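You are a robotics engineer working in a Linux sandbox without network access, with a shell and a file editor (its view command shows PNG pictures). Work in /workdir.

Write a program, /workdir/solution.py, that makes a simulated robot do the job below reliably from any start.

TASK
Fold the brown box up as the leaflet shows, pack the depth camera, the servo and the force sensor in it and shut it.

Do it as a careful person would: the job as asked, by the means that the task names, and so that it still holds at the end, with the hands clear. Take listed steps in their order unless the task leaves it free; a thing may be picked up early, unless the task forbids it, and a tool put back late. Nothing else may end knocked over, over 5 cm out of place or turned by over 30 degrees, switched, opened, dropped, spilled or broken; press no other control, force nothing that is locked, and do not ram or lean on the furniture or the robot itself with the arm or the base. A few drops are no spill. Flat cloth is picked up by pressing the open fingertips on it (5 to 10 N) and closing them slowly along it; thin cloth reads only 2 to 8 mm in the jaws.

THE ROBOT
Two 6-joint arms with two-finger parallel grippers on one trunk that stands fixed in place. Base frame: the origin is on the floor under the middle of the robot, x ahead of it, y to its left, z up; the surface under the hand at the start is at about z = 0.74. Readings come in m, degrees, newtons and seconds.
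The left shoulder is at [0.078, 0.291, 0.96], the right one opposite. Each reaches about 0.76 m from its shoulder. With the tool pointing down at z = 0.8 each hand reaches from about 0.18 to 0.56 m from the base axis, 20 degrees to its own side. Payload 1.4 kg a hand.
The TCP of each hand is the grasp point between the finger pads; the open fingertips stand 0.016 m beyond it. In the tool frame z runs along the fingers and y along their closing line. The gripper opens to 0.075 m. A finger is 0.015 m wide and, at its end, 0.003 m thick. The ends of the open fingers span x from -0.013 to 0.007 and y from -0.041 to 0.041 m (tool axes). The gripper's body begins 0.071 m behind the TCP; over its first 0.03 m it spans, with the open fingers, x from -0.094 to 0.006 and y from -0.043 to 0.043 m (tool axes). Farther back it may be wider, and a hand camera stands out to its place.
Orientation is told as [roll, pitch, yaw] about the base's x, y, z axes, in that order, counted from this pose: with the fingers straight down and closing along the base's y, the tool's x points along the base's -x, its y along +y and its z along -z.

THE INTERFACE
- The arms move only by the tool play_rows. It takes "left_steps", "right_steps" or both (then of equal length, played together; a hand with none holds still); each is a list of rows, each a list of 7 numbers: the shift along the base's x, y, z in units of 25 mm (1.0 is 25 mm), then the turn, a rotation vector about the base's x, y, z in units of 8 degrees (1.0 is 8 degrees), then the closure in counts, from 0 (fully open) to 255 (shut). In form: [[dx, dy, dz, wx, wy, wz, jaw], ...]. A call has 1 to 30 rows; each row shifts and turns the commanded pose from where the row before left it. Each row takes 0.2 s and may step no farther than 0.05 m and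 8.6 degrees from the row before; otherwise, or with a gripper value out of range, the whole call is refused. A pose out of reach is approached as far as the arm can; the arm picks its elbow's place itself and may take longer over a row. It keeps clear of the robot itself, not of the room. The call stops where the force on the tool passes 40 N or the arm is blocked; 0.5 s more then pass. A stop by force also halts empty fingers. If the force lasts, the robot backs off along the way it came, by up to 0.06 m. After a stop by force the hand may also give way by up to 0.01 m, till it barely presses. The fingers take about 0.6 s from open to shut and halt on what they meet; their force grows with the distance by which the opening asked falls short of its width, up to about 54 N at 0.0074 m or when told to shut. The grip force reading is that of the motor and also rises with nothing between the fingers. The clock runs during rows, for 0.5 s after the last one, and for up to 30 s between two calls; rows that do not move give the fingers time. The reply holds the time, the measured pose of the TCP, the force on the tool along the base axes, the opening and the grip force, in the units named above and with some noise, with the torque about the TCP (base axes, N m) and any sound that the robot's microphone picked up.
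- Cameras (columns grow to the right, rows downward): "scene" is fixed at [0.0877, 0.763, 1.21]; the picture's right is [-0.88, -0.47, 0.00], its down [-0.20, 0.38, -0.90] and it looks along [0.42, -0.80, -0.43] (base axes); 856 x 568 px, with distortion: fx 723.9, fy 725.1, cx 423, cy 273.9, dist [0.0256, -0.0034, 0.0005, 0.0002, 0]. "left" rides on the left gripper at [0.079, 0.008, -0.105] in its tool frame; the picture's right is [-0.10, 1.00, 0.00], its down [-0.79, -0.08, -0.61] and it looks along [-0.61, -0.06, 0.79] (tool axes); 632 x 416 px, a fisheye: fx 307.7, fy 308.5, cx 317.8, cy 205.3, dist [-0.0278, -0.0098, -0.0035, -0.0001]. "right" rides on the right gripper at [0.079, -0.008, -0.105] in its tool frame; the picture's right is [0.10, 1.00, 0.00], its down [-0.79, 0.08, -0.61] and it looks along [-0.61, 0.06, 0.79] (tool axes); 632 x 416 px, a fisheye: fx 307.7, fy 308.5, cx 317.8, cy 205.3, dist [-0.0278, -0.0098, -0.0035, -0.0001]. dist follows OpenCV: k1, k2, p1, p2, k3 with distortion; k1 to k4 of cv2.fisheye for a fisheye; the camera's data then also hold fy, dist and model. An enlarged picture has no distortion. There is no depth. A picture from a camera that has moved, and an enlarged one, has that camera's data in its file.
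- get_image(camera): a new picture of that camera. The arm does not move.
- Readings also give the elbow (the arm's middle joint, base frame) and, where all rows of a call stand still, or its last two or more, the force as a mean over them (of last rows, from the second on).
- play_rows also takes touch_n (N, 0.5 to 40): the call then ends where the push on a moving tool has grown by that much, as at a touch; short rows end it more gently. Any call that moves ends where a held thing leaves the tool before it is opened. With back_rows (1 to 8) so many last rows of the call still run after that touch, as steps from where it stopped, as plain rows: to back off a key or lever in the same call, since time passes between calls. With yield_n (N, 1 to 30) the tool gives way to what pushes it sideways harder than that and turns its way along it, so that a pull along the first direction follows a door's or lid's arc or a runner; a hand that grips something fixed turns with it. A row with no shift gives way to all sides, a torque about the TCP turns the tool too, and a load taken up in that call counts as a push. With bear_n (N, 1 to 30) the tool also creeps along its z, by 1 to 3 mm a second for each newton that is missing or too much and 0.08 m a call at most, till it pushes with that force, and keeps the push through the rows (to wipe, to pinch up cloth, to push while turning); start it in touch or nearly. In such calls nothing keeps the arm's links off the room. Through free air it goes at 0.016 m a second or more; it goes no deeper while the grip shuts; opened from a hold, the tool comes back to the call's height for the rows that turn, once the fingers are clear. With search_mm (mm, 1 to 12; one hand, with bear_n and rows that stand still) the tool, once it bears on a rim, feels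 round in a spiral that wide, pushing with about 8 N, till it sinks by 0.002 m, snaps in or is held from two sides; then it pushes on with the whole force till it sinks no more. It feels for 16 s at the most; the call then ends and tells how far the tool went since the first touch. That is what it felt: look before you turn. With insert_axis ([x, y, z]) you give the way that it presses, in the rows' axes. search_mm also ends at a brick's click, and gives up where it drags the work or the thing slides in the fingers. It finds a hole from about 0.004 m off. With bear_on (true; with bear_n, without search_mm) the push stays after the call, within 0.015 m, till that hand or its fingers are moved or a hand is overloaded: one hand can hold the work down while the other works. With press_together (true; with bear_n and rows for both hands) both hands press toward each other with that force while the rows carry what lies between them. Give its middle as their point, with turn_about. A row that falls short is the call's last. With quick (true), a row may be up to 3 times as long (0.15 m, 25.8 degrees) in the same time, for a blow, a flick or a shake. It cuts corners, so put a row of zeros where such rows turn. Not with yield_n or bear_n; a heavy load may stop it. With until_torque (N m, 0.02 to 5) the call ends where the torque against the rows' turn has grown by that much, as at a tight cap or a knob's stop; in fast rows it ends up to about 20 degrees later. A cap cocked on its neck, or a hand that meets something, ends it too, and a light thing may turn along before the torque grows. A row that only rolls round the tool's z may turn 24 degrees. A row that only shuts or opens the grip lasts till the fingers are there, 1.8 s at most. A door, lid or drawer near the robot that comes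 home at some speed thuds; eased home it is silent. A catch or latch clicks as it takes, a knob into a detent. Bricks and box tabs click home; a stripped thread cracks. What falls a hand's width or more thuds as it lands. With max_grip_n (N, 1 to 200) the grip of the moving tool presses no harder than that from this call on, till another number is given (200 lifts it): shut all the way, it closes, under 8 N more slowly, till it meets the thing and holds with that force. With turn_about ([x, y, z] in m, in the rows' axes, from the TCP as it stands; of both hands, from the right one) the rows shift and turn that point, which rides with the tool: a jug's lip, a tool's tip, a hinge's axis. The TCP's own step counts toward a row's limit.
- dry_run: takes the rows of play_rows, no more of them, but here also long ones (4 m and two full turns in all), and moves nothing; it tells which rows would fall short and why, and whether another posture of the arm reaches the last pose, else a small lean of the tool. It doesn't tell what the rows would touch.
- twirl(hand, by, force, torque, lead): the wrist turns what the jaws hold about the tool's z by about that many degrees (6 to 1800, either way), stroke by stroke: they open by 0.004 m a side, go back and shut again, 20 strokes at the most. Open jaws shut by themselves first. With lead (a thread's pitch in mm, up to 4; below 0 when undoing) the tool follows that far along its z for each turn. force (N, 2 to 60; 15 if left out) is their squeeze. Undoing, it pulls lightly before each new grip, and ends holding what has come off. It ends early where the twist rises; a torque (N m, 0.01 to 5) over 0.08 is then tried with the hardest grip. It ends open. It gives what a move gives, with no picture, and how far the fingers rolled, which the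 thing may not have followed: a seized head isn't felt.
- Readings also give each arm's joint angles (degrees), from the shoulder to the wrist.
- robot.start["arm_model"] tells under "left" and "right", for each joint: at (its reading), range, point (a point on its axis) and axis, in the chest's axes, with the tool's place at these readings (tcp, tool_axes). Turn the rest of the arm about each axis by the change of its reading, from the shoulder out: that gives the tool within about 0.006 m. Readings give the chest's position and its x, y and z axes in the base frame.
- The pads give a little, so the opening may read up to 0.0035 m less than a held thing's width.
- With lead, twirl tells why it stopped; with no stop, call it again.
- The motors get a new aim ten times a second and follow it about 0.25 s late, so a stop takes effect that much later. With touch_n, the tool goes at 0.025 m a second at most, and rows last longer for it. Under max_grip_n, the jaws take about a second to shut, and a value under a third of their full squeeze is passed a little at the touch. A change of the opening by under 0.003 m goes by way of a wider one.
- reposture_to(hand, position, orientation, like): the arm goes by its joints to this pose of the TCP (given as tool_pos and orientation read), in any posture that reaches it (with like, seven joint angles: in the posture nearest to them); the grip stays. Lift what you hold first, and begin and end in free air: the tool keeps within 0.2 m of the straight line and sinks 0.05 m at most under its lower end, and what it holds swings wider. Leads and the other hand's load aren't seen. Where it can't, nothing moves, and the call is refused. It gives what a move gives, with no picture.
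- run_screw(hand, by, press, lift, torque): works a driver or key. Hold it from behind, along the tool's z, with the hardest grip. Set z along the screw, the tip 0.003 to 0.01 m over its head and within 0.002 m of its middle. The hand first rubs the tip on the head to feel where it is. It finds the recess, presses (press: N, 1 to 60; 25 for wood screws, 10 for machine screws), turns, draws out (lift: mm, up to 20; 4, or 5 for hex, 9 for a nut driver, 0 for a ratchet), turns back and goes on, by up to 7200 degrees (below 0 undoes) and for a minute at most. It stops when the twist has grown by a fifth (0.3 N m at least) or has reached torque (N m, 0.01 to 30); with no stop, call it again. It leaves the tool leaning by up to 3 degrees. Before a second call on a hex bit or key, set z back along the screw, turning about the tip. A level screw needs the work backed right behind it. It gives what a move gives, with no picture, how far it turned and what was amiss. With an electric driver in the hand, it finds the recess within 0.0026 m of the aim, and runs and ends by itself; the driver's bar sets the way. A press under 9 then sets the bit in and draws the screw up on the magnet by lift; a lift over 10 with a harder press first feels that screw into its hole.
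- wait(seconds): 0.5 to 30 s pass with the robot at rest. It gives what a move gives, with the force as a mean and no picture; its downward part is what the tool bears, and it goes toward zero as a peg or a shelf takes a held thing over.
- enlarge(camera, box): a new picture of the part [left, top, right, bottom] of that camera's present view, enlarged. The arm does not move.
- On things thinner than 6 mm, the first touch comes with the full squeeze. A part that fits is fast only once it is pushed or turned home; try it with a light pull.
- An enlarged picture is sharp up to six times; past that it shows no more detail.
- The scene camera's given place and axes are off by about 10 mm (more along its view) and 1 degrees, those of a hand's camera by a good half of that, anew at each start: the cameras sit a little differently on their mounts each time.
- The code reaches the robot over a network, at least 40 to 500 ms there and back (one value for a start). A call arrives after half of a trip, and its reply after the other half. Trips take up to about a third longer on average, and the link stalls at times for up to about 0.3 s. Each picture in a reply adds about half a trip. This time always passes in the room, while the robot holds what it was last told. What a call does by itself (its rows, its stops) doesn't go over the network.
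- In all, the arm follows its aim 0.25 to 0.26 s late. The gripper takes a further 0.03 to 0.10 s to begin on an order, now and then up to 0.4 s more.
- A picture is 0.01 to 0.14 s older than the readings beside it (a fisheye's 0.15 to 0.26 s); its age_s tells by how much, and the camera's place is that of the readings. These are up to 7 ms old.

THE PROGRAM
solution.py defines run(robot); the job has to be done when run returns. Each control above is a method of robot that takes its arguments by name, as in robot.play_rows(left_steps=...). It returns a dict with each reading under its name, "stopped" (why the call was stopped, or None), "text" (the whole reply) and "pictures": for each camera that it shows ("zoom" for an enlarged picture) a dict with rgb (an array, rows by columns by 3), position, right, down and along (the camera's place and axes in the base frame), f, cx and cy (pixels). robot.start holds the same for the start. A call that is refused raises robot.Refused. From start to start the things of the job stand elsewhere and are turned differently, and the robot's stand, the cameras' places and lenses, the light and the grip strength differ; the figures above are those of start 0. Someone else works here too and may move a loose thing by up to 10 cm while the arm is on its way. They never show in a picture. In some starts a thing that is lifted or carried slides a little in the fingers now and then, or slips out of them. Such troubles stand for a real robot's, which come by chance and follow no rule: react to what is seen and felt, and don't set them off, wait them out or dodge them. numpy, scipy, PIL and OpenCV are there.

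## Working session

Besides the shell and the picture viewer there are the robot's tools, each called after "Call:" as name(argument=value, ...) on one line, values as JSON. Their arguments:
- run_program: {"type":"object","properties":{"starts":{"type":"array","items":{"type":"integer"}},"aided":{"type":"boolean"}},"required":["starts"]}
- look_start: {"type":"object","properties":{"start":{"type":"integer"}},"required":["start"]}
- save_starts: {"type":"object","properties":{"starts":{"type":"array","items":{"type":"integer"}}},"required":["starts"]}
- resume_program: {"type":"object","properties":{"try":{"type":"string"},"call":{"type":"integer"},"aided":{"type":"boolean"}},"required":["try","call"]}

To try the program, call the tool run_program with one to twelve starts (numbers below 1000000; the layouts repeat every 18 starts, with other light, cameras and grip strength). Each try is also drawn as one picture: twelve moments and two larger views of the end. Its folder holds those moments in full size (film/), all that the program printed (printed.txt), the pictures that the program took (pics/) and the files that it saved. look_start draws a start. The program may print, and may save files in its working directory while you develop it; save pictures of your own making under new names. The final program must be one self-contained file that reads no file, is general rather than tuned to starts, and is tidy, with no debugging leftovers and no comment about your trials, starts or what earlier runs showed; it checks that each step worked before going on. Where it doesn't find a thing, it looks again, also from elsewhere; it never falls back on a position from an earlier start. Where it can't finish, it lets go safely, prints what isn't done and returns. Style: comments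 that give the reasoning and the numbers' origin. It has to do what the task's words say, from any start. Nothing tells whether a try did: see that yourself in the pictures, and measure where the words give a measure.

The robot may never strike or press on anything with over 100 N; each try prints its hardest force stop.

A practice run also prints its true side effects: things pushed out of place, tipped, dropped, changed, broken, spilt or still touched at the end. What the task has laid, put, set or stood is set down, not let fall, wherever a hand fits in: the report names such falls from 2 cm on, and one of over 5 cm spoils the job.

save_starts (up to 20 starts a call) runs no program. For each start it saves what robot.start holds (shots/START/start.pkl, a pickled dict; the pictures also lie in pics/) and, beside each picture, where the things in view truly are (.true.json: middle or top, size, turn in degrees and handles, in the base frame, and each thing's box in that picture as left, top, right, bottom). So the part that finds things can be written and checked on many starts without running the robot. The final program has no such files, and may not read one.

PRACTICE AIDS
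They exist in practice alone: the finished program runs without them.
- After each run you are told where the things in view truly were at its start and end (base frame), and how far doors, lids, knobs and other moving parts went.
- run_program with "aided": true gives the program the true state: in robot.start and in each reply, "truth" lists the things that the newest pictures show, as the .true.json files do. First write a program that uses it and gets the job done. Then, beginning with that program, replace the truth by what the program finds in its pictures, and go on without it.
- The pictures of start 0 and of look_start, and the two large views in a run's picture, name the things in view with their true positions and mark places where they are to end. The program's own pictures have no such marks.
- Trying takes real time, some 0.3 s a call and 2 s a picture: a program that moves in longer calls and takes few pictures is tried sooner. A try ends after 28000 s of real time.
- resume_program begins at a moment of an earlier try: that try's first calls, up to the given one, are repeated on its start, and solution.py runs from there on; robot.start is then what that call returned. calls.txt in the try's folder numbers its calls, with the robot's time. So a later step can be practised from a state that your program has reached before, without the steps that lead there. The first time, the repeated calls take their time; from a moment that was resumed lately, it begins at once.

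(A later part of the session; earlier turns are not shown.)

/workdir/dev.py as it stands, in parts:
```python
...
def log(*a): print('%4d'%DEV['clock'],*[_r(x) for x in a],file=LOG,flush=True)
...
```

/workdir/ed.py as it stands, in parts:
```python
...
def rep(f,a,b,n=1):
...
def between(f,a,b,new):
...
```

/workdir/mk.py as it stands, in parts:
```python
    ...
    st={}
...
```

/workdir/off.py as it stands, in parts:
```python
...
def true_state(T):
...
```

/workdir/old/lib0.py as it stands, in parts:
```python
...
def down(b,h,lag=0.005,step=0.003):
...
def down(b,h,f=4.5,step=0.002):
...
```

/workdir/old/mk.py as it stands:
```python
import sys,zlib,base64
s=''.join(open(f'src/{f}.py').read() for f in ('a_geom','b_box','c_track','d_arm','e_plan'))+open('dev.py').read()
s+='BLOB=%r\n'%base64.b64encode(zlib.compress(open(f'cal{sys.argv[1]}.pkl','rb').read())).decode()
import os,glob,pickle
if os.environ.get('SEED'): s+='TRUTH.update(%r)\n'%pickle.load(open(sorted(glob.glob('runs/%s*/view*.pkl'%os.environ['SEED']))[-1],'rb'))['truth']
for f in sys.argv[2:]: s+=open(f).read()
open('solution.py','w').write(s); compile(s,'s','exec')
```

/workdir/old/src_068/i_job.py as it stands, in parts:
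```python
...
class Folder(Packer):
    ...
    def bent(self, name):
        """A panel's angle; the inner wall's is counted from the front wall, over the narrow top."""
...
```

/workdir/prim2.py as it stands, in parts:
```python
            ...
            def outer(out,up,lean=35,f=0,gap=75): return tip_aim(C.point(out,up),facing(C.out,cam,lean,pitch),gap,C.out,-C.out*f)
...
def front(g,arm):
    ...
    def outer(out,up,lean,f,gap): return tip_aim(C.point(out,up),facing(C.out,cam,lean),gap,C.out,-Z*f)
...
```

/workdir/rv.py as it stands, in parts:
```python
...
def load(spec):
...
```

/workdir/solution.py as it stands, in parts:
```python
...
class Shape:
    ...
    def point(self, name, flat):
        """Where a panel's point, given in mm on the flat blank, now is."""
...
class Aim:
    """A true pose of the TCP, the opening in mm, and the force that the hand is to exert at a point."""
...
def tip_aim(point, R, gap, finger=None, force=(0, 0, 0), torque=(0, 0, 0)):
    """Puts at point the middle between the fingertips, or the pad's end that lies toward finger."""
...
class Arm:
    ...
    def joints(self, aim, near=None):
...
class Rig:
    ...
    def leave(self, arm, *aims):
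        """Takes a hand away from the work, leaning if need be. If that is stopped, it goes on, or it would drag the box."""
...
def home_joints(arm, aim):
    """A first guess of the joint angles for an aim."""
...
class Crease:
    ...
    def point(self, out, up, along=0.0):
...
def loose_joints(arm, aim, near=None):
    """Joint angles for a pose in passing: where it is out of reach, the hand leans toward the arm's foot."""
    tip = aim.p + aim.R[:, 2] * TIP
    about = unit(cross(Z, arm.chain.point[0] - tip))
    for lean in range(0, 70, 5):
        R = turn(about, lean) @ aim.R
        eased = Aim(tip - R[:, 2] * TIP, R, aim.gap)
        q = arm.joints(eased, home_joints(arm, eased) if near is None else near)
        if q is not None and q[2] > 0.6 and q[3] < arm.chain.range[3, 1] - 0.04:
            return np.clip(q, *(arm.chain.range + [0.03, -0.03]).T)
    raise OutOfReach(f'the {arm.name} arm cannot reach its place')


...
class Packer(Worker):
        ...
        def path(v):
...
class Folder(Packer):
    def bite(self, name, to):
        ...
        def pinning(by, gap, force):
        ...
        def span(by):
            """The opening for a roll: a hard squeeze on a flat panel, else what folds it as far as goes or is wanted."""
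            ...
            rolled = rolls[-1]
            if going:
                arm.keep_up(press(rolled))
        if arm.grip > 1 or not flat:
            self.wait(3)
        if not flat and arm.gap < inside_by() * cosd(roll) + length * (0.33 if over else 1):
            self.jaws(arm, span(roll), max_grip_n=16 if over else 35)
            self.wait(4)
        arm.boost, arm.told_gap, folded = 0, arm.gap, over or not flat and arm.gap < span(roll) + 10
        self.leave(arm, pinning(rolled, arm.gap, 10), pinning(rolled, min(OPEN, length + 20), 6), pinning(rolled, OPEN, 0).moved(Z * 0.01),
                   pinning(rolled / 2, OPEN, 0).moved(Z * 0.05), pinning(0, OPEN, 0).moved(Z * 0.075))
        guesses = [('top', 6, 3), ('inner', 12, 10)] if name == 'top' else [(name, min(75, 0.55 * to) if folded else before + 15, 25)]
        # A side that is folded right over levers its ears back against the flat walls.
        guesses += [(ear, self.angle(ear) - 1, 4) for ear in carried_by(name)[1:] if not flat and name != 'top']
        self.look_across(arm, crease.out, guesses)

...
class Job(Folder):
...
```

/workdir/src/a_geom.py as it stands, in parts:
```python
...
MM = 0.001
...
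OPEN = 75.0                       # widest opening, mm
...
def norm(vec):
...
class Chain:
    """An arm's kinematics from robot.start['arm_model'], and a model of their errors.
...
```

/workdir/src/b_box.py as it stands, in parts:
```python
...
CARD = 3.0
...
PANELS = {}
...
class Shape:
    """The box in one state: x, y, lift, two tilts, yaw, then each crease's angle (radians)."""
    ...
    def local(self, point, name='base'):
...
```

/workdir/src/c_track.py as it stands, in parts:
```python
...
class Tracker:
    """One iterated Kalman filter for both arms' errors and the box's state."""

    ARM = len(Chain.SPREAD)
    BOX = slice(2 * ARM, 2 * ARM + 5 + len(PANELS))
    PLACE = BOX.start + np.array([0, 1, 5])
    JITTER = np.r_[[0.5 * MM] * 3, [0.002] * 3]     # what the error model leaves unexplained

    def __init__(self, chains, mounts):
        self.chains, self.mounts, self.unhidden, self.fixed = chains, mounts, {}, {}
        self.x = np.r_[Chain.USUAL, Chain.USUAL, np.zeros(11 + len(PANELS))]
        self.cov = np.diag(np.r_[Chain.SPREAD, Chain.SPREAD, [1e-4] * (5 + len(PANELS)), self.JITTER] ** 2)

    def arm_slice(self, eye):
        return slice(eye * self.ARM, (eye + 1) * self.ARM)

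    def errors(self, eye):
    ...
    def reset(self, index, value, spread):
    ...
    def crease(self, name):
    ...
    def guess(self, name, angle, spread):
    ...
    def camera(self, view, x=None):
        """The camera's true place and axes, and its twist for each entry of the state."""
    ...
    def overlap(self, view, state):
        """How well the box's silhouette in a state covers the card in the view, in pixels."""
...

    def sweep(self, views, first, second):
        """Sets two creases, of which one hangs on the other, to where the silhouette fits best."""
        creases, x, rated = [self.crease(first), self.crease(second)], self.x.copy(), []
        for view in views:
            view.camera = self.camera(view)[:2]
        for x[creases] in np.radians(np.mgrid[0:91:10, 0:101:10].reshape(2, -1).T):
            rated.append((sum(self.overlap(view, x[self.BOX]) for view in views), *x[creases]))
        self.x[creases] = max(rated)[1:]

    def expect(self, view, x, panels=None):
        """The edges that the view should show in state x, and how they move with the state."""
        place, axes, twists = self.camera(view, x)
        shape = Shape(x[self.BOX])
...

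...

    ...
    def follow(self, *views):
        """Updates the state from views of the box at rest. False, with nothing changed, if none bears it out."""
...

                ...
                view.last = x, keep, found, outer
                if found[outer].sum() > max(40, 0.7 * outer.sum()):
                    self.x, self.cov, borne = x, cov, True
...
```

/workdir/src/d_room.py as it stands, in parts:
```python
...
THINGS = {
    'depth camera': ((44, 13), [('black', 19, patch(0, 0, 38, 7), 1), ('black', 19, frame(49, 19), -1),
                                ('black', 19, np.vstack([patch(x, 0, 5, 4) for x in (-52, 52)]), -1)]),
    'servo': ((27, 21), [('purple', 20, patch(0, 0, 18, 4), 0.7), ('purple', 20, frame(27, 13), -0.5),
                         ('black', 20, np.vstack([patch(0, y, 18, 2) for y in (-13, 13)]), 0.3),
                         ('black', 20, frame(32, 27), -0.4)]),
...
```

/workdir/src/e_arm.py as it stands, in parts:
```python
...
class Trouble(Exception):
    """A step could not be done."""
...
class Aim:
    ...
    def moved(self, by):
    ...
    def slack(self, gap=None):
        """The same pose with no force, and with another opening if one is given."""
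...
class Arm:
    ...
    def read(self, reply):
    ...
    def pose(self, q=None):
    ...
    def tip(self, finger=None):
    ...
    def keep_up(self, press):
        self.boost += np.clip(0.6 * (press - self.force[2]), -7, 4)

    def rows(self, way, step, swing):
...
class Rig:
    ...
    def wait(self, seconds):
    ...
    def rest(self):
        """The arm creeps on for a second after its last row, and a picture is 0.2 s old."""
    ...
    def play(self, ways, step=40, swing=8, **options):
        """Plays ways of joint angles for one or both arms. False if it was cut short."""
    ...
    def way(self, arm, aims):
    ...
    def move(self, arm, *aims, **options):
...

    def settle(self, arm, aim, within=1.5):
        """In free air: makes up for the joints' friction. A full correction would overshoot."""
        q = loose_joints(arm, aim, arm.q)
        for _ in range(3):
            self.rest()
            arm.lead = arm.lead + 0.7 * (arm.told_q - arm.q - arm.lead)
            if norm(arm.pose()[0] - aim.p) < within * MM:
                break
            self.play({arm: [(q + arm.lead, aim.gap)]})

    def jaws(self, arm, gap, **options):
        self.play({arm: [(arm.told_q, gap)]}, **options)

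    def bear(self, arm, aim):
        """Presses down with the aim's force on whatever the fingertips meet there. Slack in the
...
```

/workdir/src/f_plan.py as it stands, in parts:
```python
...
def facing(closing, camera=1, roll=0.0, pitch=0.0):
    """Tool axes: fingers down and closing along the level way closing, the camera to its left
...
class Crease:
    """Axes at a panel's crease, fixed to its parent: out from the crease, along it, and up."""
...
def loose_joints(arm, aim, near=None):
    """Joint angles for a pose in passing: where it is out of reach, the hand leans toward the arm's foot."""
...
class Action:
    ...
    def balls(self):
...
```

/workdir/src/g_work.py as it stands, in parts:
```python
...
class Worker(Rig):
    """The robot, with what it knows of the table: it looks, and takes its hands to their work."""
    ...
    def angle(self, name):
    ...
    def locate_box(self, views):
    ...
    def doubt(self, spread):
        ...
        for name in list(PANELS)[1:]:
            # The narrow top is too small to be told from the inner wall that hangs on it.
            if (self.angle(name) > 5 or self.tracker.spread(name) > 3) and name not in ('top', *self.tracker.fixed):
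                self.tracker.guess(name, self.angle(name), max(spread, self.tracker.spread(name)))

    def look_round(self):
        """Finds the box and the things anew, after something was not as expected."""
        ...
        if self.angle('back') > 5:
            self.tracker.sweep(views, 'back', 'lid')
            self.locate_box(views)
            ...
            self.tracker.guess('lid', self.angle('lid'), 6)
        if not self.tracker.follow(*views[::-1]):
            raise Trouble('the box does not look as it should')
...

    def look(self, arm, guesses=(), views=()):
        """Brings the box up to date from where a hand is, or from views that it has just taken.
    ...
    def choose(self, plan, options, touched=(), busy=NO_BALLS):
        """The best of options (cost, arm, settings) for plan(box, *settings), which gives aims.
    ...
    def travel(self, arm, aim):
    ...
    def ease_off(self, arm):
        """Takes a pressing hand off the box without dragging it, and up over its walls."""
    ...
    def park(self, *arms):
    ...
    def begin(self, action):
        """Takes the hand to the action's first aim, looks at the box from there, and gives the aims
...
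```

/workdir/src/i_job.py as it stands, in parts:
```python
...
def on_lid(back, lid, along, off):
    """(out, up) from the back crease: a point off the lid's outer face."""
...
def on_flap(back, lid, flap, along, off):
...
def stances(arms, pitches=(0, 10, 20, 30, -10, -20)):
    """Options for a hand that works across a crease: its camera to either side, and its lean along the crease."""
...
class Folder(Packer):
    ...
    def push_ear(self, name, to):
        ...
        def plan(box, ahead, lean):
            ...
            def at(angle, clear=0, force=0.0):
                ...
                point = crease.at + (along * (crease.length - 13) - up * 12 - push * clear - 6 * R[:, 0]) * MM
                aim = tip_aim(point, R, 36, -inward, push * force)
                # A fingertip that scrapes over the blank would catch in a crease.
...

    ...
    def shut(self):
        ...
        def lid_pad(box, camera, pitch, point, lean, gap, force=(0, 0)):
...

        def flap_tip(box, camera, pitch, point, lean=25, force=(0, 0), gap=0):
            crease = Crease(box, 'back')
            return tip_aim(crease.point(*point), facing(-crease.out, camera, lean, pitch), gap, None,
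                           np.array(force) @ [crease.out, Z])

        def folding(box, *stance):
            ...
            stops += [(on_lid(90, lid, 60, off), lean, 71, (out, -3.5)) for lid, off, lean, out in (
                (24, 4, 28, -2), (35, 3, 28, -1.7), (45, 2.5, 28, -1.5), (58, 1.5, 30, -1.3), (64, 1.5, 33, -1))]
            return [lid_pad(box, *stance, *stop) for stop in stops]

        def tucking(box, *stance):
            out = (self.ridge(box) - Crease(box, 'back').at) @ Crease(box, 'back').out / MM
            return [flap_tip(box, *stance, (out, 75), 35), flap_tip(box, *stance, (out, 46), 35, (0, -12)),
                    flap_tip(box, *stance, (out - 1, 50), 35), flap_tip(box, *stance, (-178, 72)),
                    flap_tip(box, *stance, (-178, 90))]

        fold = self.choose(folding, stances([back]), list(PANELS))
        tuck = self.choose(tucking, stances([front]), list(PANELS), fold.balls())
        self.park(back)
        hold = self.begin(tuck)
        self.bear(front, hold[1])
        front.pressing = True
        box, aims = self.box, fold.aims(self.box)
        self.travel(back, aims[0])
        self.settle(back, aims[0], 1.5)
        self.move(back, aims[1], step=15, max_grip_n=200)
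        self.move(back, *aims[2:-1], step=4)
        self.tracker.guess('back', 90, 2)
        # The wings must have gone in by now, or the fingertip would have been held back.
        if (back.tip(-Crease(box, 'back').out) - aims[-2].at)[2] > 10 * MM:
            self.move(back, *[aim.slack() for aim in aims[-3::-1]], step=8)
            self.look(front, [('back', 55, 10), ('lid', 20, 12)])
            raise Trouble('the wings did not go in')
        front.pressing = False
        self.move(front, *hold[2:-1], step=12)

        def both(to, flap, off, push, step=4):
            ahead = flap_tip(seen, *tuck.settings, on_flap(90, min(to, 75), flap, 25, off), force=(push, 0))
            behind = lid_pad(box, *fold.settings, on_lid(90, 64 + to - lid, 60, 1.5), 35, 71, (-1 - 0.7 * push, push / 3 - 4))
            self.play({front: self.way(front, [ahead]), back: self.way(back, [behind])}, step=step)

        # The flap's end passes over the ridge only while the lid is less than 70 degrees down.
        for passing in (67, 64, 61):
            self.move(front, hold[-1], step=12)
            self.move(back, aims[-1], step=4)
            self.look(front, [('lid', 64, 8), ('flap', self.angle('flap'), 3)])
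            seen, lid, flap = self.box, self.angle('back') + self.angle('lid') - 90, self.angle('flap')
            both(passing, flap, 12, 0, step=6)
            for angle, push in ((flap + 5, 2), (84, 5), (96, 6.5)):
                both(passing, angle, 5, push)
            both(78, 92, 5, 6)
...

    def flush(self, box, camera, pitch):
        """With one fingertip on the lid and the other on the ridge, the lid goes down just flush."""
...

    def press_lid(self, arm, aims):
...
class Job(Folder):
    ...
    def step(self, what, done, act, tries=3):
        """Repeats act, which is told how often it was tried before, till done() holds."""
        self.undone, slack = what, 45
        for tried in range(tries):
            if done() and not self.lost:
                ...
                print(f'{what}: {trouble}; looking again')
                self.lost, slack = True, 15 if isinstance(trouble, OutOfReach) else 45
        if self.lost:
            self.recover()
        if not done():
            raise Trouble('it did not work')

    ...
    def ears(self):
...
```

```bash
cd /workdir
python3 - <<'E'
from ed import *
between('i_job', "        def tucking(box, *stance):", "    def flush(self", '''        def tucking(box, *stance):
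            ridge = (self.ridge(box) - Crease(box, 'back').at) @ Crease(box, 'back').out / MM
            stops = [((ridge, 75), 35), ((ridge, 46), 35, (0, -12)), ((ridge - 1, 50), 35), ((-178, 72), 25), ((-178, 90), 25)]
            # On the flap's face a fingertip would slide up and push the lid down. So the finger's back
            # takes the flap's edge along, and ends as a shoehorn just inside the ridge and just over it.
            lid = (self.angle('back'), self.angle('lid')) if self.angle('back') > 75 else (90, 64)
            for more, clear, under, lean, push in ((0, 12, 8, 4, 0), (0, 4, 8, 4, 0), (15, 4, 11, 8, 3), (30, 3, 12, 13, 3)):
                out, up = on_flap(*lid, self.angle('flap') + more, PANELS['flap'].length, CARD / 2)
                stops.append(((min(out - clear, ridge + 4), max(up - under, 51)), lean, (push, 0)))
            stops += [((ridge + 9, 51), 16, (2.5, 0)), ((ridge - 12, 57), 16)]
            return [flap_tip(box, *stance, *stop) for stop in stops]

        fold = self.choose(folding, stances([back]), list(PANELS))
        tuck = self.choose(tucking, stances([front]), list(PANELS), fold.balls())
        self.park(back)
        _, hold, *aside, watch = self.begin(tuck)[:5]
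        self.bear(front, hold)
        front.pressing = True
        box, aims = self.box, fold.aims(self.box)
        self.travel(back, aims[0])
        self.settle(back, aims[0], 1.5)
        self.move(back, aims[1], step=15, max_grip_n=200)
        self.move(back, *aims[2:], step=4)
        self.tracker.guess('back', 90, 2)
        # The wings must have gone in by now, or the fingertip would have been held back.
        if (back.tip(-Crease(box, 'back').out) - aims[-1].at)[2] > 10 * MM:
            self.move(back, *[aim.slack() for aim in aims[-2::-1]], step=8)
            self.look(front, [('back', 55, 10), ('lid', 20, 12)])
            raise Trouble('the wings did not go in')
        front.pressing = False
        self.move(front, *aside, step=12)

        def holding(lid, out, down):
            return lid_pad(box, *fold.settings, on_lid(90, lid, 60, 1.5), 35, 71, (out, -down))

        # The back hand stays over the lid till that is seen to stay down by itself: once it has
        # sprung open, its wings catch on the back ears.
        guesses = [('lid', 64, 8), ('flap', self.angle('flap'), 3)]
        for _ in range(5):
            self.move(back, holding(65, -1, 3.5), step=4)
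            self.ease_off(front)
            self.move(front, watch, step=12)
            with suppress(Trouble):
                self.look(front, guesses)
            if self.bent('lid') > 172:
                break
            before, touch, *sweep, horn, away = tuck.aims(self.box)[5:]
            self.move(front, before, step=8)
            self.settle(front, before)
            self.move(front, touch, step=4)
            self.play({front: self.way(front, [*sweep, horn]), back: self.way(back, [holding(66, -3, 3)])}, step=3)
            self.settle(front, horn, 2)
            self.move(back, holding(82, -3, 6), step=2)
            self.play({front: self.way(front, [away]), back: self.way(back, [holding(86, -1, 4)])}, step=6)
            self.wait(3)
            self.press_lid(front, self.flush(self.box, *tuck.settings))
            guesses = [('back', 88, 2), ('lid', 80, 8), ('flap', 75, 14)]
        self.move(back, holding(65, 0, 0).slack(OPEN).moved(0.05 * (Z + Crease(box, 'back').out)), step=8)
        self.look_round()

''')
rep('i_job', ", (58, 1.5, 30, -1.3), (64, 1.5, 33, -1))]", ", (58, 1.5, 30, -1.3))]")
rep('i_job', "def flap_tip(box, camera, pitch, point, lean=25, force=(0, 0), gap=0):", "def flap_tip(box, camera, pitch, point, lean, force=(0, 0)):")
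rep('i_job', "facing(-crease.out, camera, lean, pitch), gap, None,", "facing(-crease.out, camera, lean, pitch), 0, None,")
between('e_arm', "    def settle(self", "    def jaws(self", '''    def settle(self, arm, aim, within=1.5):
        """Makes up for the joints' friction and for a light load. A full correction would overshoot."""
        q = loose_joints(arm, aim, arm.q)
        strain = arm.strain(q, aim)
        for _ in range(3):
            self.rest()
            arm.lead = arm.lead + 0.7 * (arm.told_q - strain - arm.q - arm.lead)
            if norm(arm.pose()[0] - aim.p) < within * MM:
                break
            self.play({arm: [(q + strain + arm.lead, aim.gap)]})

''')
E
grep -n "def flush" -B3 src/i_job.py; grep -n "def jaws" -B3 src/e_arm.py; cat ed.py; sed -n 170,222p runs/070_start66/log.txt | cut -c1-250
```

```text
464-        self.move(back, holding(65, 0, 0).slack(OPEN).moved(0.05 * (Z + Crease(box, 'back').out)), step=8)
465-        self.look_round()
466-
467:    def flush(self, box, camera, pitch):
184-                break
185-            self.play({arm: [(q + strain + arm.lead, aim.gap)]})
186-
187:    def jaws(self, arm, gap, **options):
def _p(f):
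    f=f if '.' in f else f+'.py'
    return '/workdir/'+(f if f.startswith(('dev','fake','off')) else 'src/'+f)
def rep(f,a,b,n=1):
    p=_p(f); s=open(p).read(); assert s.count(a)>=1,(f,a); assert n==0 or s.count(a)==n,(f,a,s.count(a)); open(p,'w').write(s.replace(a,b))
def between(f,a,b,new):
    p=_p(f); s=open(p).read(); i=s.index(a); j=s.index(b,i+1) if b else len(s); open(p,'w').write(s[:i]+new+s[j:])
 324    . bear l [116 2 -2] [-1 1 20] g 55.9 0 
 327    . bite l [115 2 -2] [1 -0 21] g 48.2 14 
 328    . bite l [114 2 0] [-3 0 22] g 41.4 17 s+=26
 330    . bite l [113 2 2] [-5 -0 23] g 40.5 20 s+=32
 332    . bite l [112 2 4] [-4 0 22] g 40.1 19 s+=37
 333    . bite l [110 1 5] [-5 0 22] g 40.2 18 s+=41
 335    . bite l [109 1 7] [-5 0 20] g 39.4 19 s+=46
 337    . bite l [108 1 9] [-6 0 19] g 39.4 18 s+=51
 339    . bite l [106 1 10] [-6 1 19] g 38.7 18 s+=56
 341    . bite l [105 2 13] [4 -5 20] g 35.8 19 s+=63
 346    . bite l [104 2 15] [0 -2 22] g 30.9 27 s+=66
 352 TEXT stopped in row 2 (left hand): the force on the tool passed its limit at 40 N (the readings are from after the stop); the commanded pose is now the measured one []
 352   resync left play [29.9 7.5 -73.3] 37.7
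 352    . leave l [106 2 16] [6 -5 4] g 43 0 s+=38
 355    . leave l [127 0 69] [3 -4 -1] g 74.8 0 
 355   use look_across left [30 25] [1.4 38.9 52.1] 0s
 357    . travel l [154 -0 63] [3 -4 -1] g 74.8 0 
 358   use look_across left [-90 0] [0.3 27.9 53.7] 0s
 361    . travel l [32 1 65] [-4 4 0] g 74.8 0 
 362   look 37 L 137/148,129/135 [415 68 179] [-6 1 0]  s+=37/38 fe+=-1/0 be+=1/0
 362 BITE [side 1] 151
 362   use bite left [-1 0 0 38] [5 12.4 26.2] 0s
 366    . travel l [111 -4 36] [3 -3 -2] g 51.2 0 
 367   look 38 L 140/147 [416 68 180] [-5 1 1] 
 369    . settle l [110 -0 38] [0 -1 -2] g 49.9 0 
 372    . settle l [111 1 39] [0 -0 -3] g 49.9 0 
 374    . settle l [112 1 41] [-3 1 -1] g 49.9 0 
 376    . bear l [112 0 4] [-1 0 2] g 49.9 0 
 377    . bear l [111 1 2] [-0 1 1] g 49.9 0 
 378    . bear l [112 1 0] [-4 3 9] g 49.8 0 
 379    . bear l [114 3 -1] [1 2 15] g 50 1 
 380    . bear l [115 4 -1] [1 2 20] g 50 1 
 384    . bite l [113 4 -2] [3 -0 20] g 40.8 4 s+=40
 386    . bite l [101 5 -1] [2 3 18] g 11.3 4 s+=84
 388    . bite l [96 3 -1] [-3 1 20] g 2.4 23 s+=100
 389    . bite l [95 3 -1] [-5 1 21] g 2.4 23 s+=105
 391    . bite l [95 2 -1] [-6 1 21] g 2.7 23 s+=109
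 393    . bite l [94 2 -2] [-7 1 22] g 2.6 24 s+=112
 394    . bite l [93 3 -2] [-9 3 20] g 2.8 25 s+=117
 396    . bite l [92 3 -1] [-2 -4 20] g 3.3 23 s+=120
 398    . bite l [89 5 -2] [-14 5 23] g 3.4 23 s+=123
 403    . bite l [88 5 -2] [-1 -5 21] g 2.8 30 
 410 TEXT stopped in row 3 (left hand): the force on the tool passed its limit at 58 N (the readings are from after the stop); the commanded pose is now the measured one []
 410   resync left play [140.1 -50.1 -72.3] 26.3
 410    . leave l [-2 64 6] [-20 5 5] g 7.9 0 s+=112
 412 TEXT stopped in row 3 (left hand): the force on the tool passed its limit at 40 N (the readings are from after the stop); the commanded pose is now the measured one []
 412   resync left play [166.1 -64.6 -83.2] 35.5
 412    . leave l [-28 83 -7] [-4 2 -3] g 74.7 0 s+=74
 412   use look_across left [0 25] [1.5 15.5 10.4] 0s
 412 TROUBLE bite OutOfReach('the left arm cannot reach its place') [look_across travel route loose_joints]
 412 RECOVER
 412 TROUBLE recover OutOfReach('the left arm cannot reach its place') [let_go leave loose_joints]
 412 RECOVER
```

```bash
cd /workdir; awk '$2>=396 && $2<=413' runs/070_start66/calls.txt | cut -c1-900; ls runs/070_start66 | grep -v "view\|state"; ls runs/070_start66/film
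```

```text
221 396.7 s play_rows
222 398.5 s play_rows
223 402.4 s wait
224 403.9 s play_rows
225 408.9 s wait
226 410.2 s play_rows
227 412.4 s play_rows
calls.txt
film
film.png
log.txt
pics
printed.txt
solution.py
00_0s.png
01_25s.png
02_52s.png
03_83s.png
04_109s.png
05_133s.png
06_168s.png
07_198s.png
08_246s.png
09_289s.png
10_357s.png
11_413s.png
```

View /workdir/runs/070_start66/film/11_413s.png

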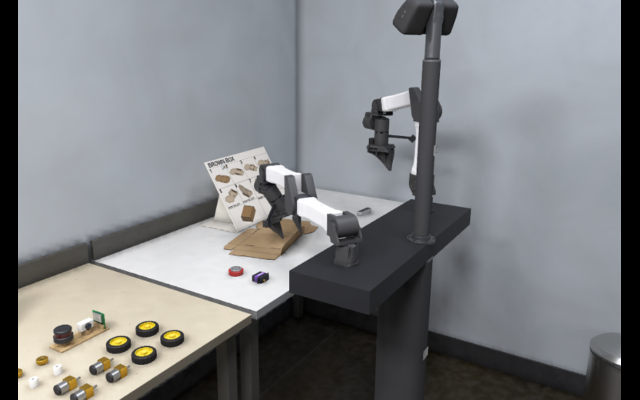

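```bash
cd /workdir; cat runs/070_start66/printed.txt | head; sed -n 195,232p runs/070_start66/solution.py >/dev/null; grep -n "def leave" -A9 runs/070_start66/solution.py | head -12; grep -h "leave" runs/070_start*/log.txt | grep -c .; grep -B2 -h "\. leave" runs/070_start*/log.txt | grep "TEXT" | cut -c1-120
```

```text
fold a side up: the left arm cannot reach its place; looking again
fold a side up: the left arm cannot reach its place; looking again
fold a side up: the left arm cannot reach its place; looking again
fold a side up: the left arm cannot reach its place; looking again
fold a side up: the left arm cannot reach its place; looking again
fold a side up: the left arm cannot reach its place; looking again
fold a side up: the left arm cannot reach its place; looking again
fold a side up: the left arm cannot reach its place; looking again
fold a side up: the left arm cannot reach its place; looking again
fold a side up: the left arm cannot reach its place; looking again
906:    def leave(self, arm, *aims):
907-        """Takes a hand away from the work, leaning if need be. If that is stopped, it goes on, or it would drag the box."""
908-        for _ in range(2):
909-            postures = [loose_joints(arm, aim, arm.q) for aim in aims]
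910-            if self.play({arm: [(q + arm.strain(q, aim), aim.gap) for q, aim in zip(postures, aims)]}, step=10):
911-                break
912-            aims = [aim for aim in aims[:-1] if aim.at[2] > arm.tip()[2] - 0.03 and not aim.force.any()] + [aims[-1]]
913-
914-    def settle(self, arm, aim, within=1.5):
915-        """In free air: makes up for the joints' friction. A full correction would overshoot."""
282
1097 TEXT None [heard: click, click]
 958 TEXT None [heard: click, click]
 982 TEXT None [heard: click, click]
1010 TEXT None [heard: click, click]
1210 TEXT None [heard: click, click]
 253 TEXT stopped in row 2 (left hand): the force on the tool passed its limit at 40 N (the readings are from after the 
1020 TEXT None [heard: click, click]
1040 TEXT None [heard: click, click]
 352 TEXT stopped in row 2 (left hand): the force on the tool passed its limit at 40 N (the readings are from after the 
 410 TEXT stopped in row 3 (left hand): the force on the tool passed its limit at 58 N (the readings are from after the 
 412 TEXT stopped in row 3 (left hand): the force on the tool passed its limit at 40 N (the readings are from after the 
 231 TEXT stopped in row 2 (left hand): the force on the tool passed its limit at 40 N (the readings are from after the 
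1079 TEXT None [heard: click, click]
1214 TEXT None [heard: click, click]
 296 TEXT stopped in row 2 (left hand): the force on the tool passed its limit at 40 N (the readings are from after the 
1214 TEXT stopped in row 2 (right hand): the force on the tool passed its limit at 40 N (the readings are from after the
```

```bash
cd /workdir; python3 - <<'E'
from ed import *
rep('i_job', '''        arm.boost, arm.told_gap, folded = 0, arm.gap, over or not flat and arm.gap < span(roll) + 10
        self.leave(arm, pinning(rolled, arm.gap, 10), pinning(rolled, min(OPEN, length + 20), 6), pinning(rolled, OPEN, 0).moved(Z * 0.01),
                   pinning(rolled / 2, OPEN, 0).moved(Z * 0.05), pinning(0, OPEN, 0).moved(Z * 0.075))
''', '''        arm.boost, folded = 0, over or not flat and arm.gap < span(roll) + 10
        # The press is eased before the jaws let go, since their jolt would add to it.
        self.leave(arm, pinning(rolled, arm.told_gap, 9), pinning(rolled, min(OPEN, length + 20), 6),
                   *[pinning(rolled * part, OPEN, 0).moved(Z * up) for part, up in ((1, 0.01), (0.5, 0.05), (0, 0.075))])
''')
rep('f_plan', "home_joints(arm, eased) if near is None else near)", "home_joints(arm, eased) if near is None or near[2] < 0.6 else near)")
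E
python3 mk.py final; cat off.py | head -30; python3 - <<'E'
import pickle,sys
sys.path.insert(0,'/workdir')
from solution import *
D=pickle.load(open('runs/070_start66/state_412.pkl','rb'))
class R: Refused=Exception
j=Job(R(),D['start']); j.tracker.x=D['x']; a=j.arms[0]
cr=Crease(j.box,('side',1))
for roll in (38,25,15,5):
    aim=tip_aim(j.box.point('base',[-28,83,-7]),facing(cr.out,-1,-roll,0),75)
    q=a.joints(aim,home_joints(a,aim)); print(roll,q)
    if q is None:
        q=np.array([0.6,1.3,0.05,1.2,1.57,0.3]); aim=Aim(*a.pose(q),75)
    for up in (0,.03,.08):
        try: print('   ',loose_joints(a,aim.moved(Z*up),q).round(2))
        except Exception as e: print(e)
print(np.degrees(a.chain.range).round())
E
```

```text
# offline helpers
import pickle,sys,time,glob,json
for f in sorted(glob.glob('/workdir/src/*.py')): exec(compile(open(f).read(),f,'exec'))
np.set_printoptions(precision=2,suppress=True,linewidth=200)
NAMES={'front wall':'front','wall top':'top','inner wall':'inner','back wall':'back','lid':'lid','lid flap':'flap'}
for _s,_n in ((1,'right'),(-1,'left')):
    for _a,_b in (('side','side'),('front ear','front ear'),('back ear','back ear'),('lid wing','wing')): NAMES[_n+' '+_a]=(_b,_s)
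def true_state(T):
    b=T['brown box']; x=np.zeros(5+len(PANELS)); x[:2]=b['centre'][:2]; x[5]=np.radians(b['yaw'])
    for k,n in NAMES.items():
        if k in T: x[5+PANELS[n].index]=np.radians(T[k]['now'])
    return x
def draw(T,v,x,found=None,keep0=None,text=''):
    im=np.uint8(np.clip(v.rgb[...,::-1]*(1-.3*(1-v.free[...,None])*[0,1,1]),0,255)).copy(); keep,at=T.expect(v,x)[:2]
    ok=set(keep0[found]) if found is not None else set()
    for k,p in zip(keep,at): cv2.circle(im,tuple(np.int32(p*4)),4,(0,255,0) if k in ok else (255,0,255),-1,shift=2)
    cv2.putText(im,text,(4,18),0,.6,(0,255,255),2); return im
def sheet(ims,cols=3,f='v/a.jpg',w=None):
    ims=[cv2.resize(i,(w,w*i.shape[0]//i.shape[1]),interpolation=cv2.INTER_AREA) if w else i for i in ims]
    while len(ims)%cols: ims.append(ims[0]*0)
    cv2.imwrite(f,np.vstack([np.hstack(ims[i:i+cols]) for i in range(0,len(ims),cols)]))
38 None
    [0.6  0.9  0.86 0.7  1.57 0.3 ]
    [0.6  0.93 0.7  0.84 1.57 0.3 ]
    [0.6  0.84 0.7  0.84 1.57 0.3 ]
25 None
    [0.6  0.9  0.86 0.7  1.57 0.3 ]
    [0.6  0.93 0.7  0.84 1.57 0.3 ]
    [0.6  0.84 0.7  0.84 1.57 0.3 ]
15 None
    [0.6  0.9  0.86 0.7  1.57 0.3 ]
    [0.6  0.93 0.7  0.84 1.57 0.3 ]
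    [0.6  0.84 0.7  0.84 1.57 0.3 ]
5 [ 0.74957575  1.32800826  0.58950033  1.17716009  1.48433752 -0.82633952]
    [ 0.75  1.16  0.92  0.93  1.49 -0.82]
    [ 0.75  1.11  0.88  1.01  1.49 -0.82]
    [ 0.75  1.08  0.76  1.17  1.49 -0.82]
[[-148.  173.]
 [ -88.  118.]
 [   2.  175.]
 [ -88.   88.]
 [   2.  178.]
 [-118.  118.]]
```

```bash
cd /workdir; sed -n 352,426p runs/070_start57/log.txt | grep -v "travel\|ease_off" | cut -c1-150
```

```text
 561 DRAG
 561   use drag left [-145 0 15] [0 40.6 22.3] 0s
 561   use drag right [225 0 15] [0 34.9 56.4] 0s
 577   look 62 L 216/230 [372 70 -164] [-10 -4 0] 
 579    . bear l [12 -147 3] [-4 2 20] g 0 0 
 580    . bear l [13 -147 2] [-2 1 28] g 0 0 
 582    . bear r [8 227 3] [0 0 3] g 0 38 
 583    . bear r [6 227 2] [-4 -1 10] g 0 39 
 584    . bear r [7 228 1] [1 2 14] g 0 40 
 585    . drag l [10 -148 2] [-10 -3 26] g 0 0 r [9 230 -0] [0 4 15] g 0 39 
 586    . drag l [3 -146 3] [-10 -0 18] g 0 0 r [8 232 -0] [-0 7 18] g 0 38 
 588    . drag l [-36 -135 9] [-0 1 2] g 0 0 r [7 233 0] [0 7 17] g 0 39 
 589    . drag l [-26 -141 8] [-5 -0 1] g 0 0 r [5 236 1] [-5 3 13] g 0 39 
 590    . drag l [-20 -143 4] [-3 0 2] g 0 0 r [5 237 1] [-6 4 12] g 0 38 
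 590    . drag l [-19 -145 2] [-4 1 21] g 0 0 r [5 237 1] [-8 2 15] g 0 39 
 591    . drag l [-19 -145 2] [-6 -1 24] g 0 0 r [5 237 1] [-6 2 15] g 0 39 
 593    . drag l [-21 -144 2] [-8 0 18] g 0 0 r [4 236 1] [-6 2 15] g 0 38 
 594    . drag l [-21 -144 2] [-6 -2 14] g 0 0 r [4 236 1] [-6 1 16] g 0 38 
 595    . drag l [-58 -134 6] [-3 0 2] g 0 0 r [3 237 1] [-2 1 15] g 0 39 
 597    . drag l [-56 -134 62] [0 0 -2] g 0 0 r [6 236 58] [0 0 -3] g 0 39 
 598   look 63 L 235/238 [386 65 -166] [-10 -5 0] 
 598   look 64 R 215/231 [386 65 -166] [-10 -5 -0] 
 598 PUSH_EAR [back ear 1] 153
 598   use push_ear right [20 0] [0.5 18.3 46.9] 0s
 603   use hold_down left [[top 0 -116] 45 15] [1.9 44.8 27] 0s
 607   look 65 L 186/188 [385 64 -166] [-11 -6 -0] 
 608    . settle l [0 -114 53] [-0 0 -2] g 0 0 
 610    . settle l [-0 -114 53] [-3 1 -0] g 0 0 
 612    . bear l [6 -119 2] [-1 2 11] g 0 0 
 614    . bear l [5 -122 1] [-1 0 24] g 0 0 
 619   look 66 R 130/137 [387 67 -167] [-9 -3 -1] 
 620    . settle r [97 105 61] [-3 -3 0] g 35.8 0 
 623    . push_ear r [100 106 12] [-1 -0 2] g 35.8 0 
 628    . push_ear r [54 32 8] [1 -0 -2] g 35.8 0 s+=81 be+=152
 636    . push_ear r [33 61 61] [1 1 -3] g 35.8 0 be+=89
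 637   look 67 R 126/131 [386 66 -166] [-10 -4 -0]  s+=79/79 be+=87/89 s-=82/83
 637 PUSH_EAR [back ear -1] 153
 637   use push_ear right [-10 6] [3.9 10.2 46.9] 0s
 641   look 68 R 121/139 [386 68 -166] [-10 -2 -0] 
 642    . settle r [-94 113 62] [-8 -3 1] g 35.8 0 
 645    . push_ear r [-92 116 12] [-1 -0 2] g 35.8 0 
 650    . push_ear r [-58 41 15] [-4 -5 2] g 35.8 0 s-=71 be-=152
 658    . push_ear r [-40 77 59] [1 1 -2] g 35.8 0 be-=89
 659   look 69 R 146/149 [387 66 -167] [-9 -4 -1]  s-=70/72 be-=89/89
 659 PUSH_EAR [front ear 1] 153
 659   use push_ear left [30 0] [1 15.2 45.8] 0s
 666   use hold_down right [[lid 0 140] 0 0] [1 16.6 23.8] 0s
 671   look 70 R 237/248 [386 65 -166] [-10 -5 -0] 
 672    . settle r [4 141 52] [4 3 -0] g 0.1 43 
 674    . settle r [-2 140 54] [-0 -0 1] g 0.1 44 
 675    . settle r [1 140 53] [2 2 0] g 0.1 44 
 677    . bear r [2 140 3] [0 -0 2] g 0.1 44 
 678    . bear r [1 140 1] [-4 -3 3] g 0.1 44 
 679    . bear r [1 140 0] [0 -0 8] g 0.1 44 
 680    . bear r [2 140 -2] [-3 -3 19] g 0.1 44 
 685   look 71 L 126/150 [386 65 -166] [-10 -5 -0] 
 686    . settle l [107 -105 58] [-3 1 -0] g 36 0 
 688    . settle l [107 -106 58] [-3 1 1] g 36 0 
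 691    . push_ear l [117 -111 8] [-2 -0 5] g 35.9 0 s+=26
 692    . settle l [106 -106 7] [0 -1 -3] g 36 0 fe+=-2
 699    . push_ear l [51 -27 16] [0 1 2] g 36 0 s+=66 fe+=143
 706    . push_ear l [29 -62 70] [-1 -1 -3] g 36 0 fe+=84
 707   look 72 L 126/127 [385 66 -166] [-11 -4 -0]  s+=66/65 fe+=83/84
 707 PUSH_EAR [front ear 1] 156
```

```bash
cd /workdir; python3 - <<'E'
from ed import *
rep('i_job', "aim = tip_aim(point, R, 36, -inward, push * force)", "aim = tip_aim(point, R, 36 + 0.45 * slant, -inward, push * force)")
rep('e_arm', "        self.boost += np.clip(0.6 * (press - self.force[2]), -7, 4)\n", '''        """Corrects the boost by the force as read. That lags for the joints' friction, so it isn't trusted all the way."""
        self.boost = max(self.boost + np.clip(0.6 * (press - self.force[2]), -7, 4), -press / 2)
''')
between('c_track', "    def sweep(self", "    def expect(self", '''    def sweep_lid(self, views):
        """Sets the back wall and the lid to where the silhouette fits best. From high above only the sum
        of their angles shows well, so it is shared as they are folded: first the wall, then the lid."""
        creases, x, rated = [self.crease('back'), self.crease('lid')], self.x.copy(), []
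        for view in views:
            view.camera = self.camera(view)[:2]
        for both in range(0, 181, 3):
            back = np.interp(both, [0, 44, 110, 160], [0, 44, 53, 87])
            x[creases] = np.radians([back, both - back])
            rated.append((sum(self.overlap(view, x[self.BOX]) for view in views), *x[creases]))
        self.reset(creases, max(rated)[1:], np.radians([2, 4]))

''')
between('g_work', "            self.tracker.sweep(views, 'back', 'lid')", "        if not self.tracker.follow(*views[::-1])", '''            self.tracker.sweep_lid(views)
            self.locate_box(views)
            self.tracker.sweep_lid(views)
''')
rep('g_work', '''            # The narrow top is too small to be told from the inner wall that hangs on it.
''', '''            # The narrow top and the back wall are too small to be told from the panels that hang on them.
''')
rep('g_work', "name not in ('top', *self.tracker.fixed)", "name not in ('top', 'back', *self.tracker.fixed)")
rep('c_track', "0.7 * outer.sum()", "self.share * outer.sum()")
rep('c_track', '''        self.x = np.r_[Chain.USUAL, Chain.USUAL,''', '''        self.share = self.SHARE
        self.x = np.r_[Chain.USUAL, Chain.USUAL,''')
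rep('c_track', '''# what the error model leaves unexplained
''', '''# what the error model leaves unexplained
    SHARE = 0.7                                     # of the box's outline that a view must bear out
''')
rep('i_job', '''        self.undone, slack = what, 45
''', '''        self.undone, self.tracker.share, slack = what, Tracker.SHARE, 45
''')
rep('i_job', '''15 if isinstance(trouble, OutOfReach) else 45
''', '''15 if isinstance(trouble, OutOfReach) else 45
                # Panels that are seen edge-on show little outline, and would do so again from the same place.
                self.tracker.share = max(0.45, self.tracker.share - 0.15)
''')
E
cat rthings.py; cat t19.py | head -30; grep -c . rv.py; grep -n "RECOVER\|STAGE contents\|STAGE lid\|PACK" runs/070_start6{4,5}/log.txt | tail -40
```

```text
# regression of thing finding on saved views
from rv import *
import re
n=bad=0; low=[]
for f in sorted(glob.glob(f'runs/{sys.argv[1]}/log.txt')):
    d=f.split('/')[1]; L=[l.split() for l in open(f) if '  thing ' in l]; cnt={}
    for w in L: cnt[w[2]]=cnt.get(w[2],0)+1
    for w in L:
        name=w[3] if w[3]=='servo' else w[3]+' '+w[4]; k=int(w[2]); many=cnt[w[2]]>1
        if many and (k<=16 or len(sys.argv)<3): continue
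        try: T,vs,tr=load(f'{d}:{k-7*many}')
        except FileNotFoundError: continue
        if name not in tr or tr[name]['old'] and not many: continue
        t=np.array(tr[name]['centre'][:2]); M=Map(T,vs) if many else Map(T,vs,t,(.14,.14),2*MM)
        p=M.find_thing(name); n+=1; low.append(M.score)
        off=T.x[T.PLACE][:2]-tr['brown box']['centre'][:2]
        if p is None or norm(p[:2]-t-off)>.012 or M.score<.6: bad+=1; print(d,k,many,name,'%.2f'%M.score,None if p is None else ((p[:2]-t-off)*1e3).round(), 'lid %.0f'%tr['lid']['now'])
print(n,bad,np.percentile(low,[5,50]))
from rv import *
def stray(T,v,x):
    v.camera=T.camera(v,x)[:2]; s=T.silhouette(v,x[T.BOX]); lab=cv2.connectedComponents(cv2.morphologyEx(np.uint8(v.card>0),cv2.MORPH_OPEN,square(5)))[1]
    own=np.isin(lab,lab[(s>0)&(lab>0)])
    a=((v.card<0)&(cv2.erode(s,square(9))>0)).sum(); b=(own&(cv2.dilate(s,square(9))==0)).sum()
    return a/s.sum()*100,b/s.sum()*100
for f in sorted(glob.glob(f'runs/{sys.argv[1]}/log.txt')):
    d=f.split('/')[1]; ks=sorted({int(l.split()[2]) for l in open(f) if 'FAIL' in l and l.count(',')<3})
    for k in [k for k in ks if k>16][:6]:
        T,vs,tr=load(f'{d}:{k}'); ok=T.follow(*vs); v=vs[-1]; e,a=errs(T,v.last[0],tr)
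        a=[x for x in a if not x.startswith(('top','inner')) and abs(eval(x.rstrip('?').split('=')[1].replace('/','-(')+')'))>8]
        print(d,k,ok,'%.2f'%(v.last[2][v.last[3]].mean()),'%.1f %.1f'%stray(T,v,v.last[0]),e,*a[:3])
17
runs/070_start64/log.txt:727:1332 RECOVER
runs/070_start64/log.txt:745:1392 RECOVER
runs/070_start64/log.txt:787:1491 RECOVER
runs/070_start64/log.txt:884:1701 RECOVER
runs/070_start64/log.txt:958:1933 STAGE contents 1933.9
runs/070_start64/log.txt:959:1933 PACK force sensor
runs/070_start64/log.txt:977:1993 PACK servo
runs/070_start64/log.txt:991:2019 PACK depth camera
runs/070_start64/log.txt:1010:2068 PACK depth camera
runs/070_start64/log.txt:1022:2093 RECOVER
runs/070_start64/log.txt:1033:2123 STAGE lid 2123.7
runs/070_start65/log.txt:750:1681 RECOVER
runs/070_start65/log.txt:822:1940 STAGE contents 1940.6
runs/070_start65/log.txt:823:1940 PACK force sensor
runs/070_start65/log.txt:840:2019 PACK servo
runs/070_start65/log.txt:856:2055 RECOVER
runs/070_start65/log.txt:866:2088 PACK servo
runs/070_start65/log.txt:878:2142 PACK servo
runs/070_start65/log.txt:895:2198 PACK servo
runs/070_start65/log.txt:911:2250 PACK depth camera
runs/070_start65/log.txt:930:2298 STAGE lid 2298
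runs/070_start65/log.txt:991:2469 RECOVER
runs/070_start65/log.txt:1008:2533 RECOVER
runs/070_start65/log.txt:1025:2597 RECOVER
runs/070_start65/log.txt:1042:2661 RECOVER
```

```bash
cd /workdir; cat rv.py | head -12; cat > t20.py <<'E'
from rv import *
for f in sorted(glob.glob(f'runs/{sys.argv[1]}/log.txt')):
    d=f.split('/')[1]; ks=[int(l.split()[2]) for l in open(f) if '  look ' in l and l.count(',')>=7]
    n=0
    for k in ks:
        T,vs,tr=load(f'{d}:{k}')
        if tr['back wall']['now']<10: continue
        n+=1
        if n>6: break
        W=Worker.__new__(Worker); W.tracker=T; W.edge=pickle.load(open(sorted(glob.glob(f'runs/{d}/state_1???.pkl'))[0],'rb'))['job']['edge']
        W.park=lambda *a:None; W.arms=[]; W.overview=lambda:vs[::-1]; W.things={}
        try: W.look_round(); ok=''
        except Trouble as e: ok='FAIL'
        off=T.x[T.PLACE][:2]-tr['brown box']['centre'][:2]
        S=Shape(true_state(tr))
        print(d[4:],k,ok,'%.0f+%.0f / %.0f+%.0f'%(W.angle('back'),W.angle('lid'),tr['back wall']['now'],tr['lid']['now']),(off*1e3).round(),[(n[0],'in'*bool((abs(S.local(np.array(tr[n]['centre']))[:2])<[90,70]).all()),None if n not in W.things else round(norm(W.things[n][:2]-off-tr[n]['centre'][:2])*1e3)) for n in THINGS],flush=True)
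E
(python3 t20.py '070_start5*' > /tmp/a1.txt; python3 t20.py '070_start7*' >> /tmp/a1.txt; python3 t20.py '070_start6[12]' >> /tmp/a1.txt) & python3 t20.py '070_start6[4-9]' > /tmp/a2.txt; wait; cat /tmp/a1.txt /tmp/a2.txt | tr -d "'(),"
```

```text
# rv.py RUN_startN:view ... : redo follow offline, draw to v/a.jpg
from off import *
def load(spec):
    d,n=spec.split(':'); D=pickle.load(open(f'runs/{d}/view{int(n):03d}.pkl','rb'))
    S=pickle.load(open(sorted(glob.glob(f'runs/{d}/state_*.pkl'))[-1],'rb')); J=Job(None,S['start']); T=J.tracker; T.x,T.cov=D['x'].copy(),D['cov'].copy()
    T.unhidden={e:np.float32(m if m.shape[1]>200 else np.unpackbits(m,axis=1)) for e,m in S['unhidden'].items()}; load.args=D.get('more',[])+[D['args']]
    return T,[View(*a) for a in D.get('more',[])+[D['args']]],D['truth']
def errs(T,x,tr):
    S=Shape(x[T.BOX]); b=tr['brown box']
    return np.r_[(x[T.PLACE][:2]-b['centre'][:2])*1e3,(np.degrees(x[T.PLACE][2])-b['yaw']+180)%360-180].round(),['%s=%.0f/%.0f%s'%(n,S.angle[PANELS[n].index],tr[k]['now'],'?'*tr[k]['old']) for k,n in NAMES.items() if k in tr and abs(S.angle[PANELS[n].index]-tr[k]['now'])>2.5]
if __name__=='__main__':
    ims=[]
Still running in the background as job /tmp/bash_jobs.1000/16e7c5b018ae (pid 14688).
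```

```bash
cat /tmp/a1.txt /tmp/a2.txt | tr -d "'(),"
```

```text
start54 125  41+0 / 40+0 [ 8. -2.] [d  1 s  6 f  1]
start54 134  45+3 / 46+1 [ 8. -2.] [d  1 s  6 f  0]
start54 143  44+3 / 46+1 [ 8. -2.] [d  3 s  6 f  3]
start54 162  89+89 / 87+93 [ 8. -2.] [d in 587 s in None f in None]
start54 171  88+88 / 87+93 [ 8. -3.] [d in 584 s in None f in None]
start55 118  43+-1 / 42+0 [-18.  -3.] [d  2 s  6 f  2]
start55 127  45+2 / 45+1 [-18.  -3.] [d  2 s  6 f  2]
start55 148  53+52 / 52+53 [-18.  -2.] [d in 1 s in 6 f in 1]
start71 139  43+1 / 44+1 [ 1. -3.] [d  3 s  7 f  3]
start71 148  45+3 / 46+1 [ 2. -2.] [d  4 s  8 f  1]
start71 157  45+2 / 46+1 [ 1. -2.] [d  5 s  8 f  2]
start61 116  44+1 / 44+1 [-2.  2.] [d  1 s  4 f  2]
start61 125  45+3 / 46+1 [-3.  4.] [d  2 s  5 f  2]
start61 145  55+49 / 61+55 [-2.  4.] [d in 5 s in 3 f in 1]
start61 155  55+49 / 52+55 [-2.  3.] [d in 3 s in 1 f in 3]
start61 165  53+51 / 52+55 [-2.  9.] [d in 545 s in 2 f in 7]
start61 175  54+51 / 52+55 [-1.  4.] [d in 3 s in 3 f in 2]
start62 153  45+0 / 45+1 [3. 0.] [d  1 s  7 f  2]
start64 148  44+1 / 44+1 [ 3. -6.] [d  7 s  4 f  3]
start64 157  45+3 / 46+1 [ 3. -6.] [d  7 s  3 f  4]
start64 175  45+3 / 46+1 [ 3. -5.] [d in 2 s in 2 f in 2]
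start64 185  89+89 / 87+90 [ 3. -5.] [d in 540 s in None f in None]
start65 115  44+2 / 45+1 [4. 6.] [d  4 s  6 f  6]
start65 124  45+3 / 46+1 [4. 5.] [d  3 s  5 f  6]
start65 137  43+-0 / 46+-0 [4. 6.] [d  4 s  10 f in 2]
start65 159  86+79 / 86+79 [4. 5.] [d in 653 s in None f in None]
start65 168  86+79 / 86+79 [3. 6.] [d in 652 s in None f in None]
start65 177  86+79 / 86+79 [3. 6.] [d in 652 s in None f in None]
start68 120  42+1 / 42+0 [-4.  2.] [d  4 s  6 f  2]
start68 129  45+2 / 45+0 [-4.  3.] [d  4 s  7 f  2]
start68 148  89+89 / 87+93 [-5.  3.] [d in 587 s in None f in None]
start68 157  89+89 / 87+93 [-5.  3.] [d in 772 s in None f in None]
start69 190  43+-0 / 43+0 [ 2. -5.] [d  3 s  3 f  2]
start69 199  45+3 / 46+1 [ 2. -5.] [d  2 s  3 f  3]
start69 221  53+52 / 52+52 [ 2. -4.] [d in 4 s in 2 f in 2]
```

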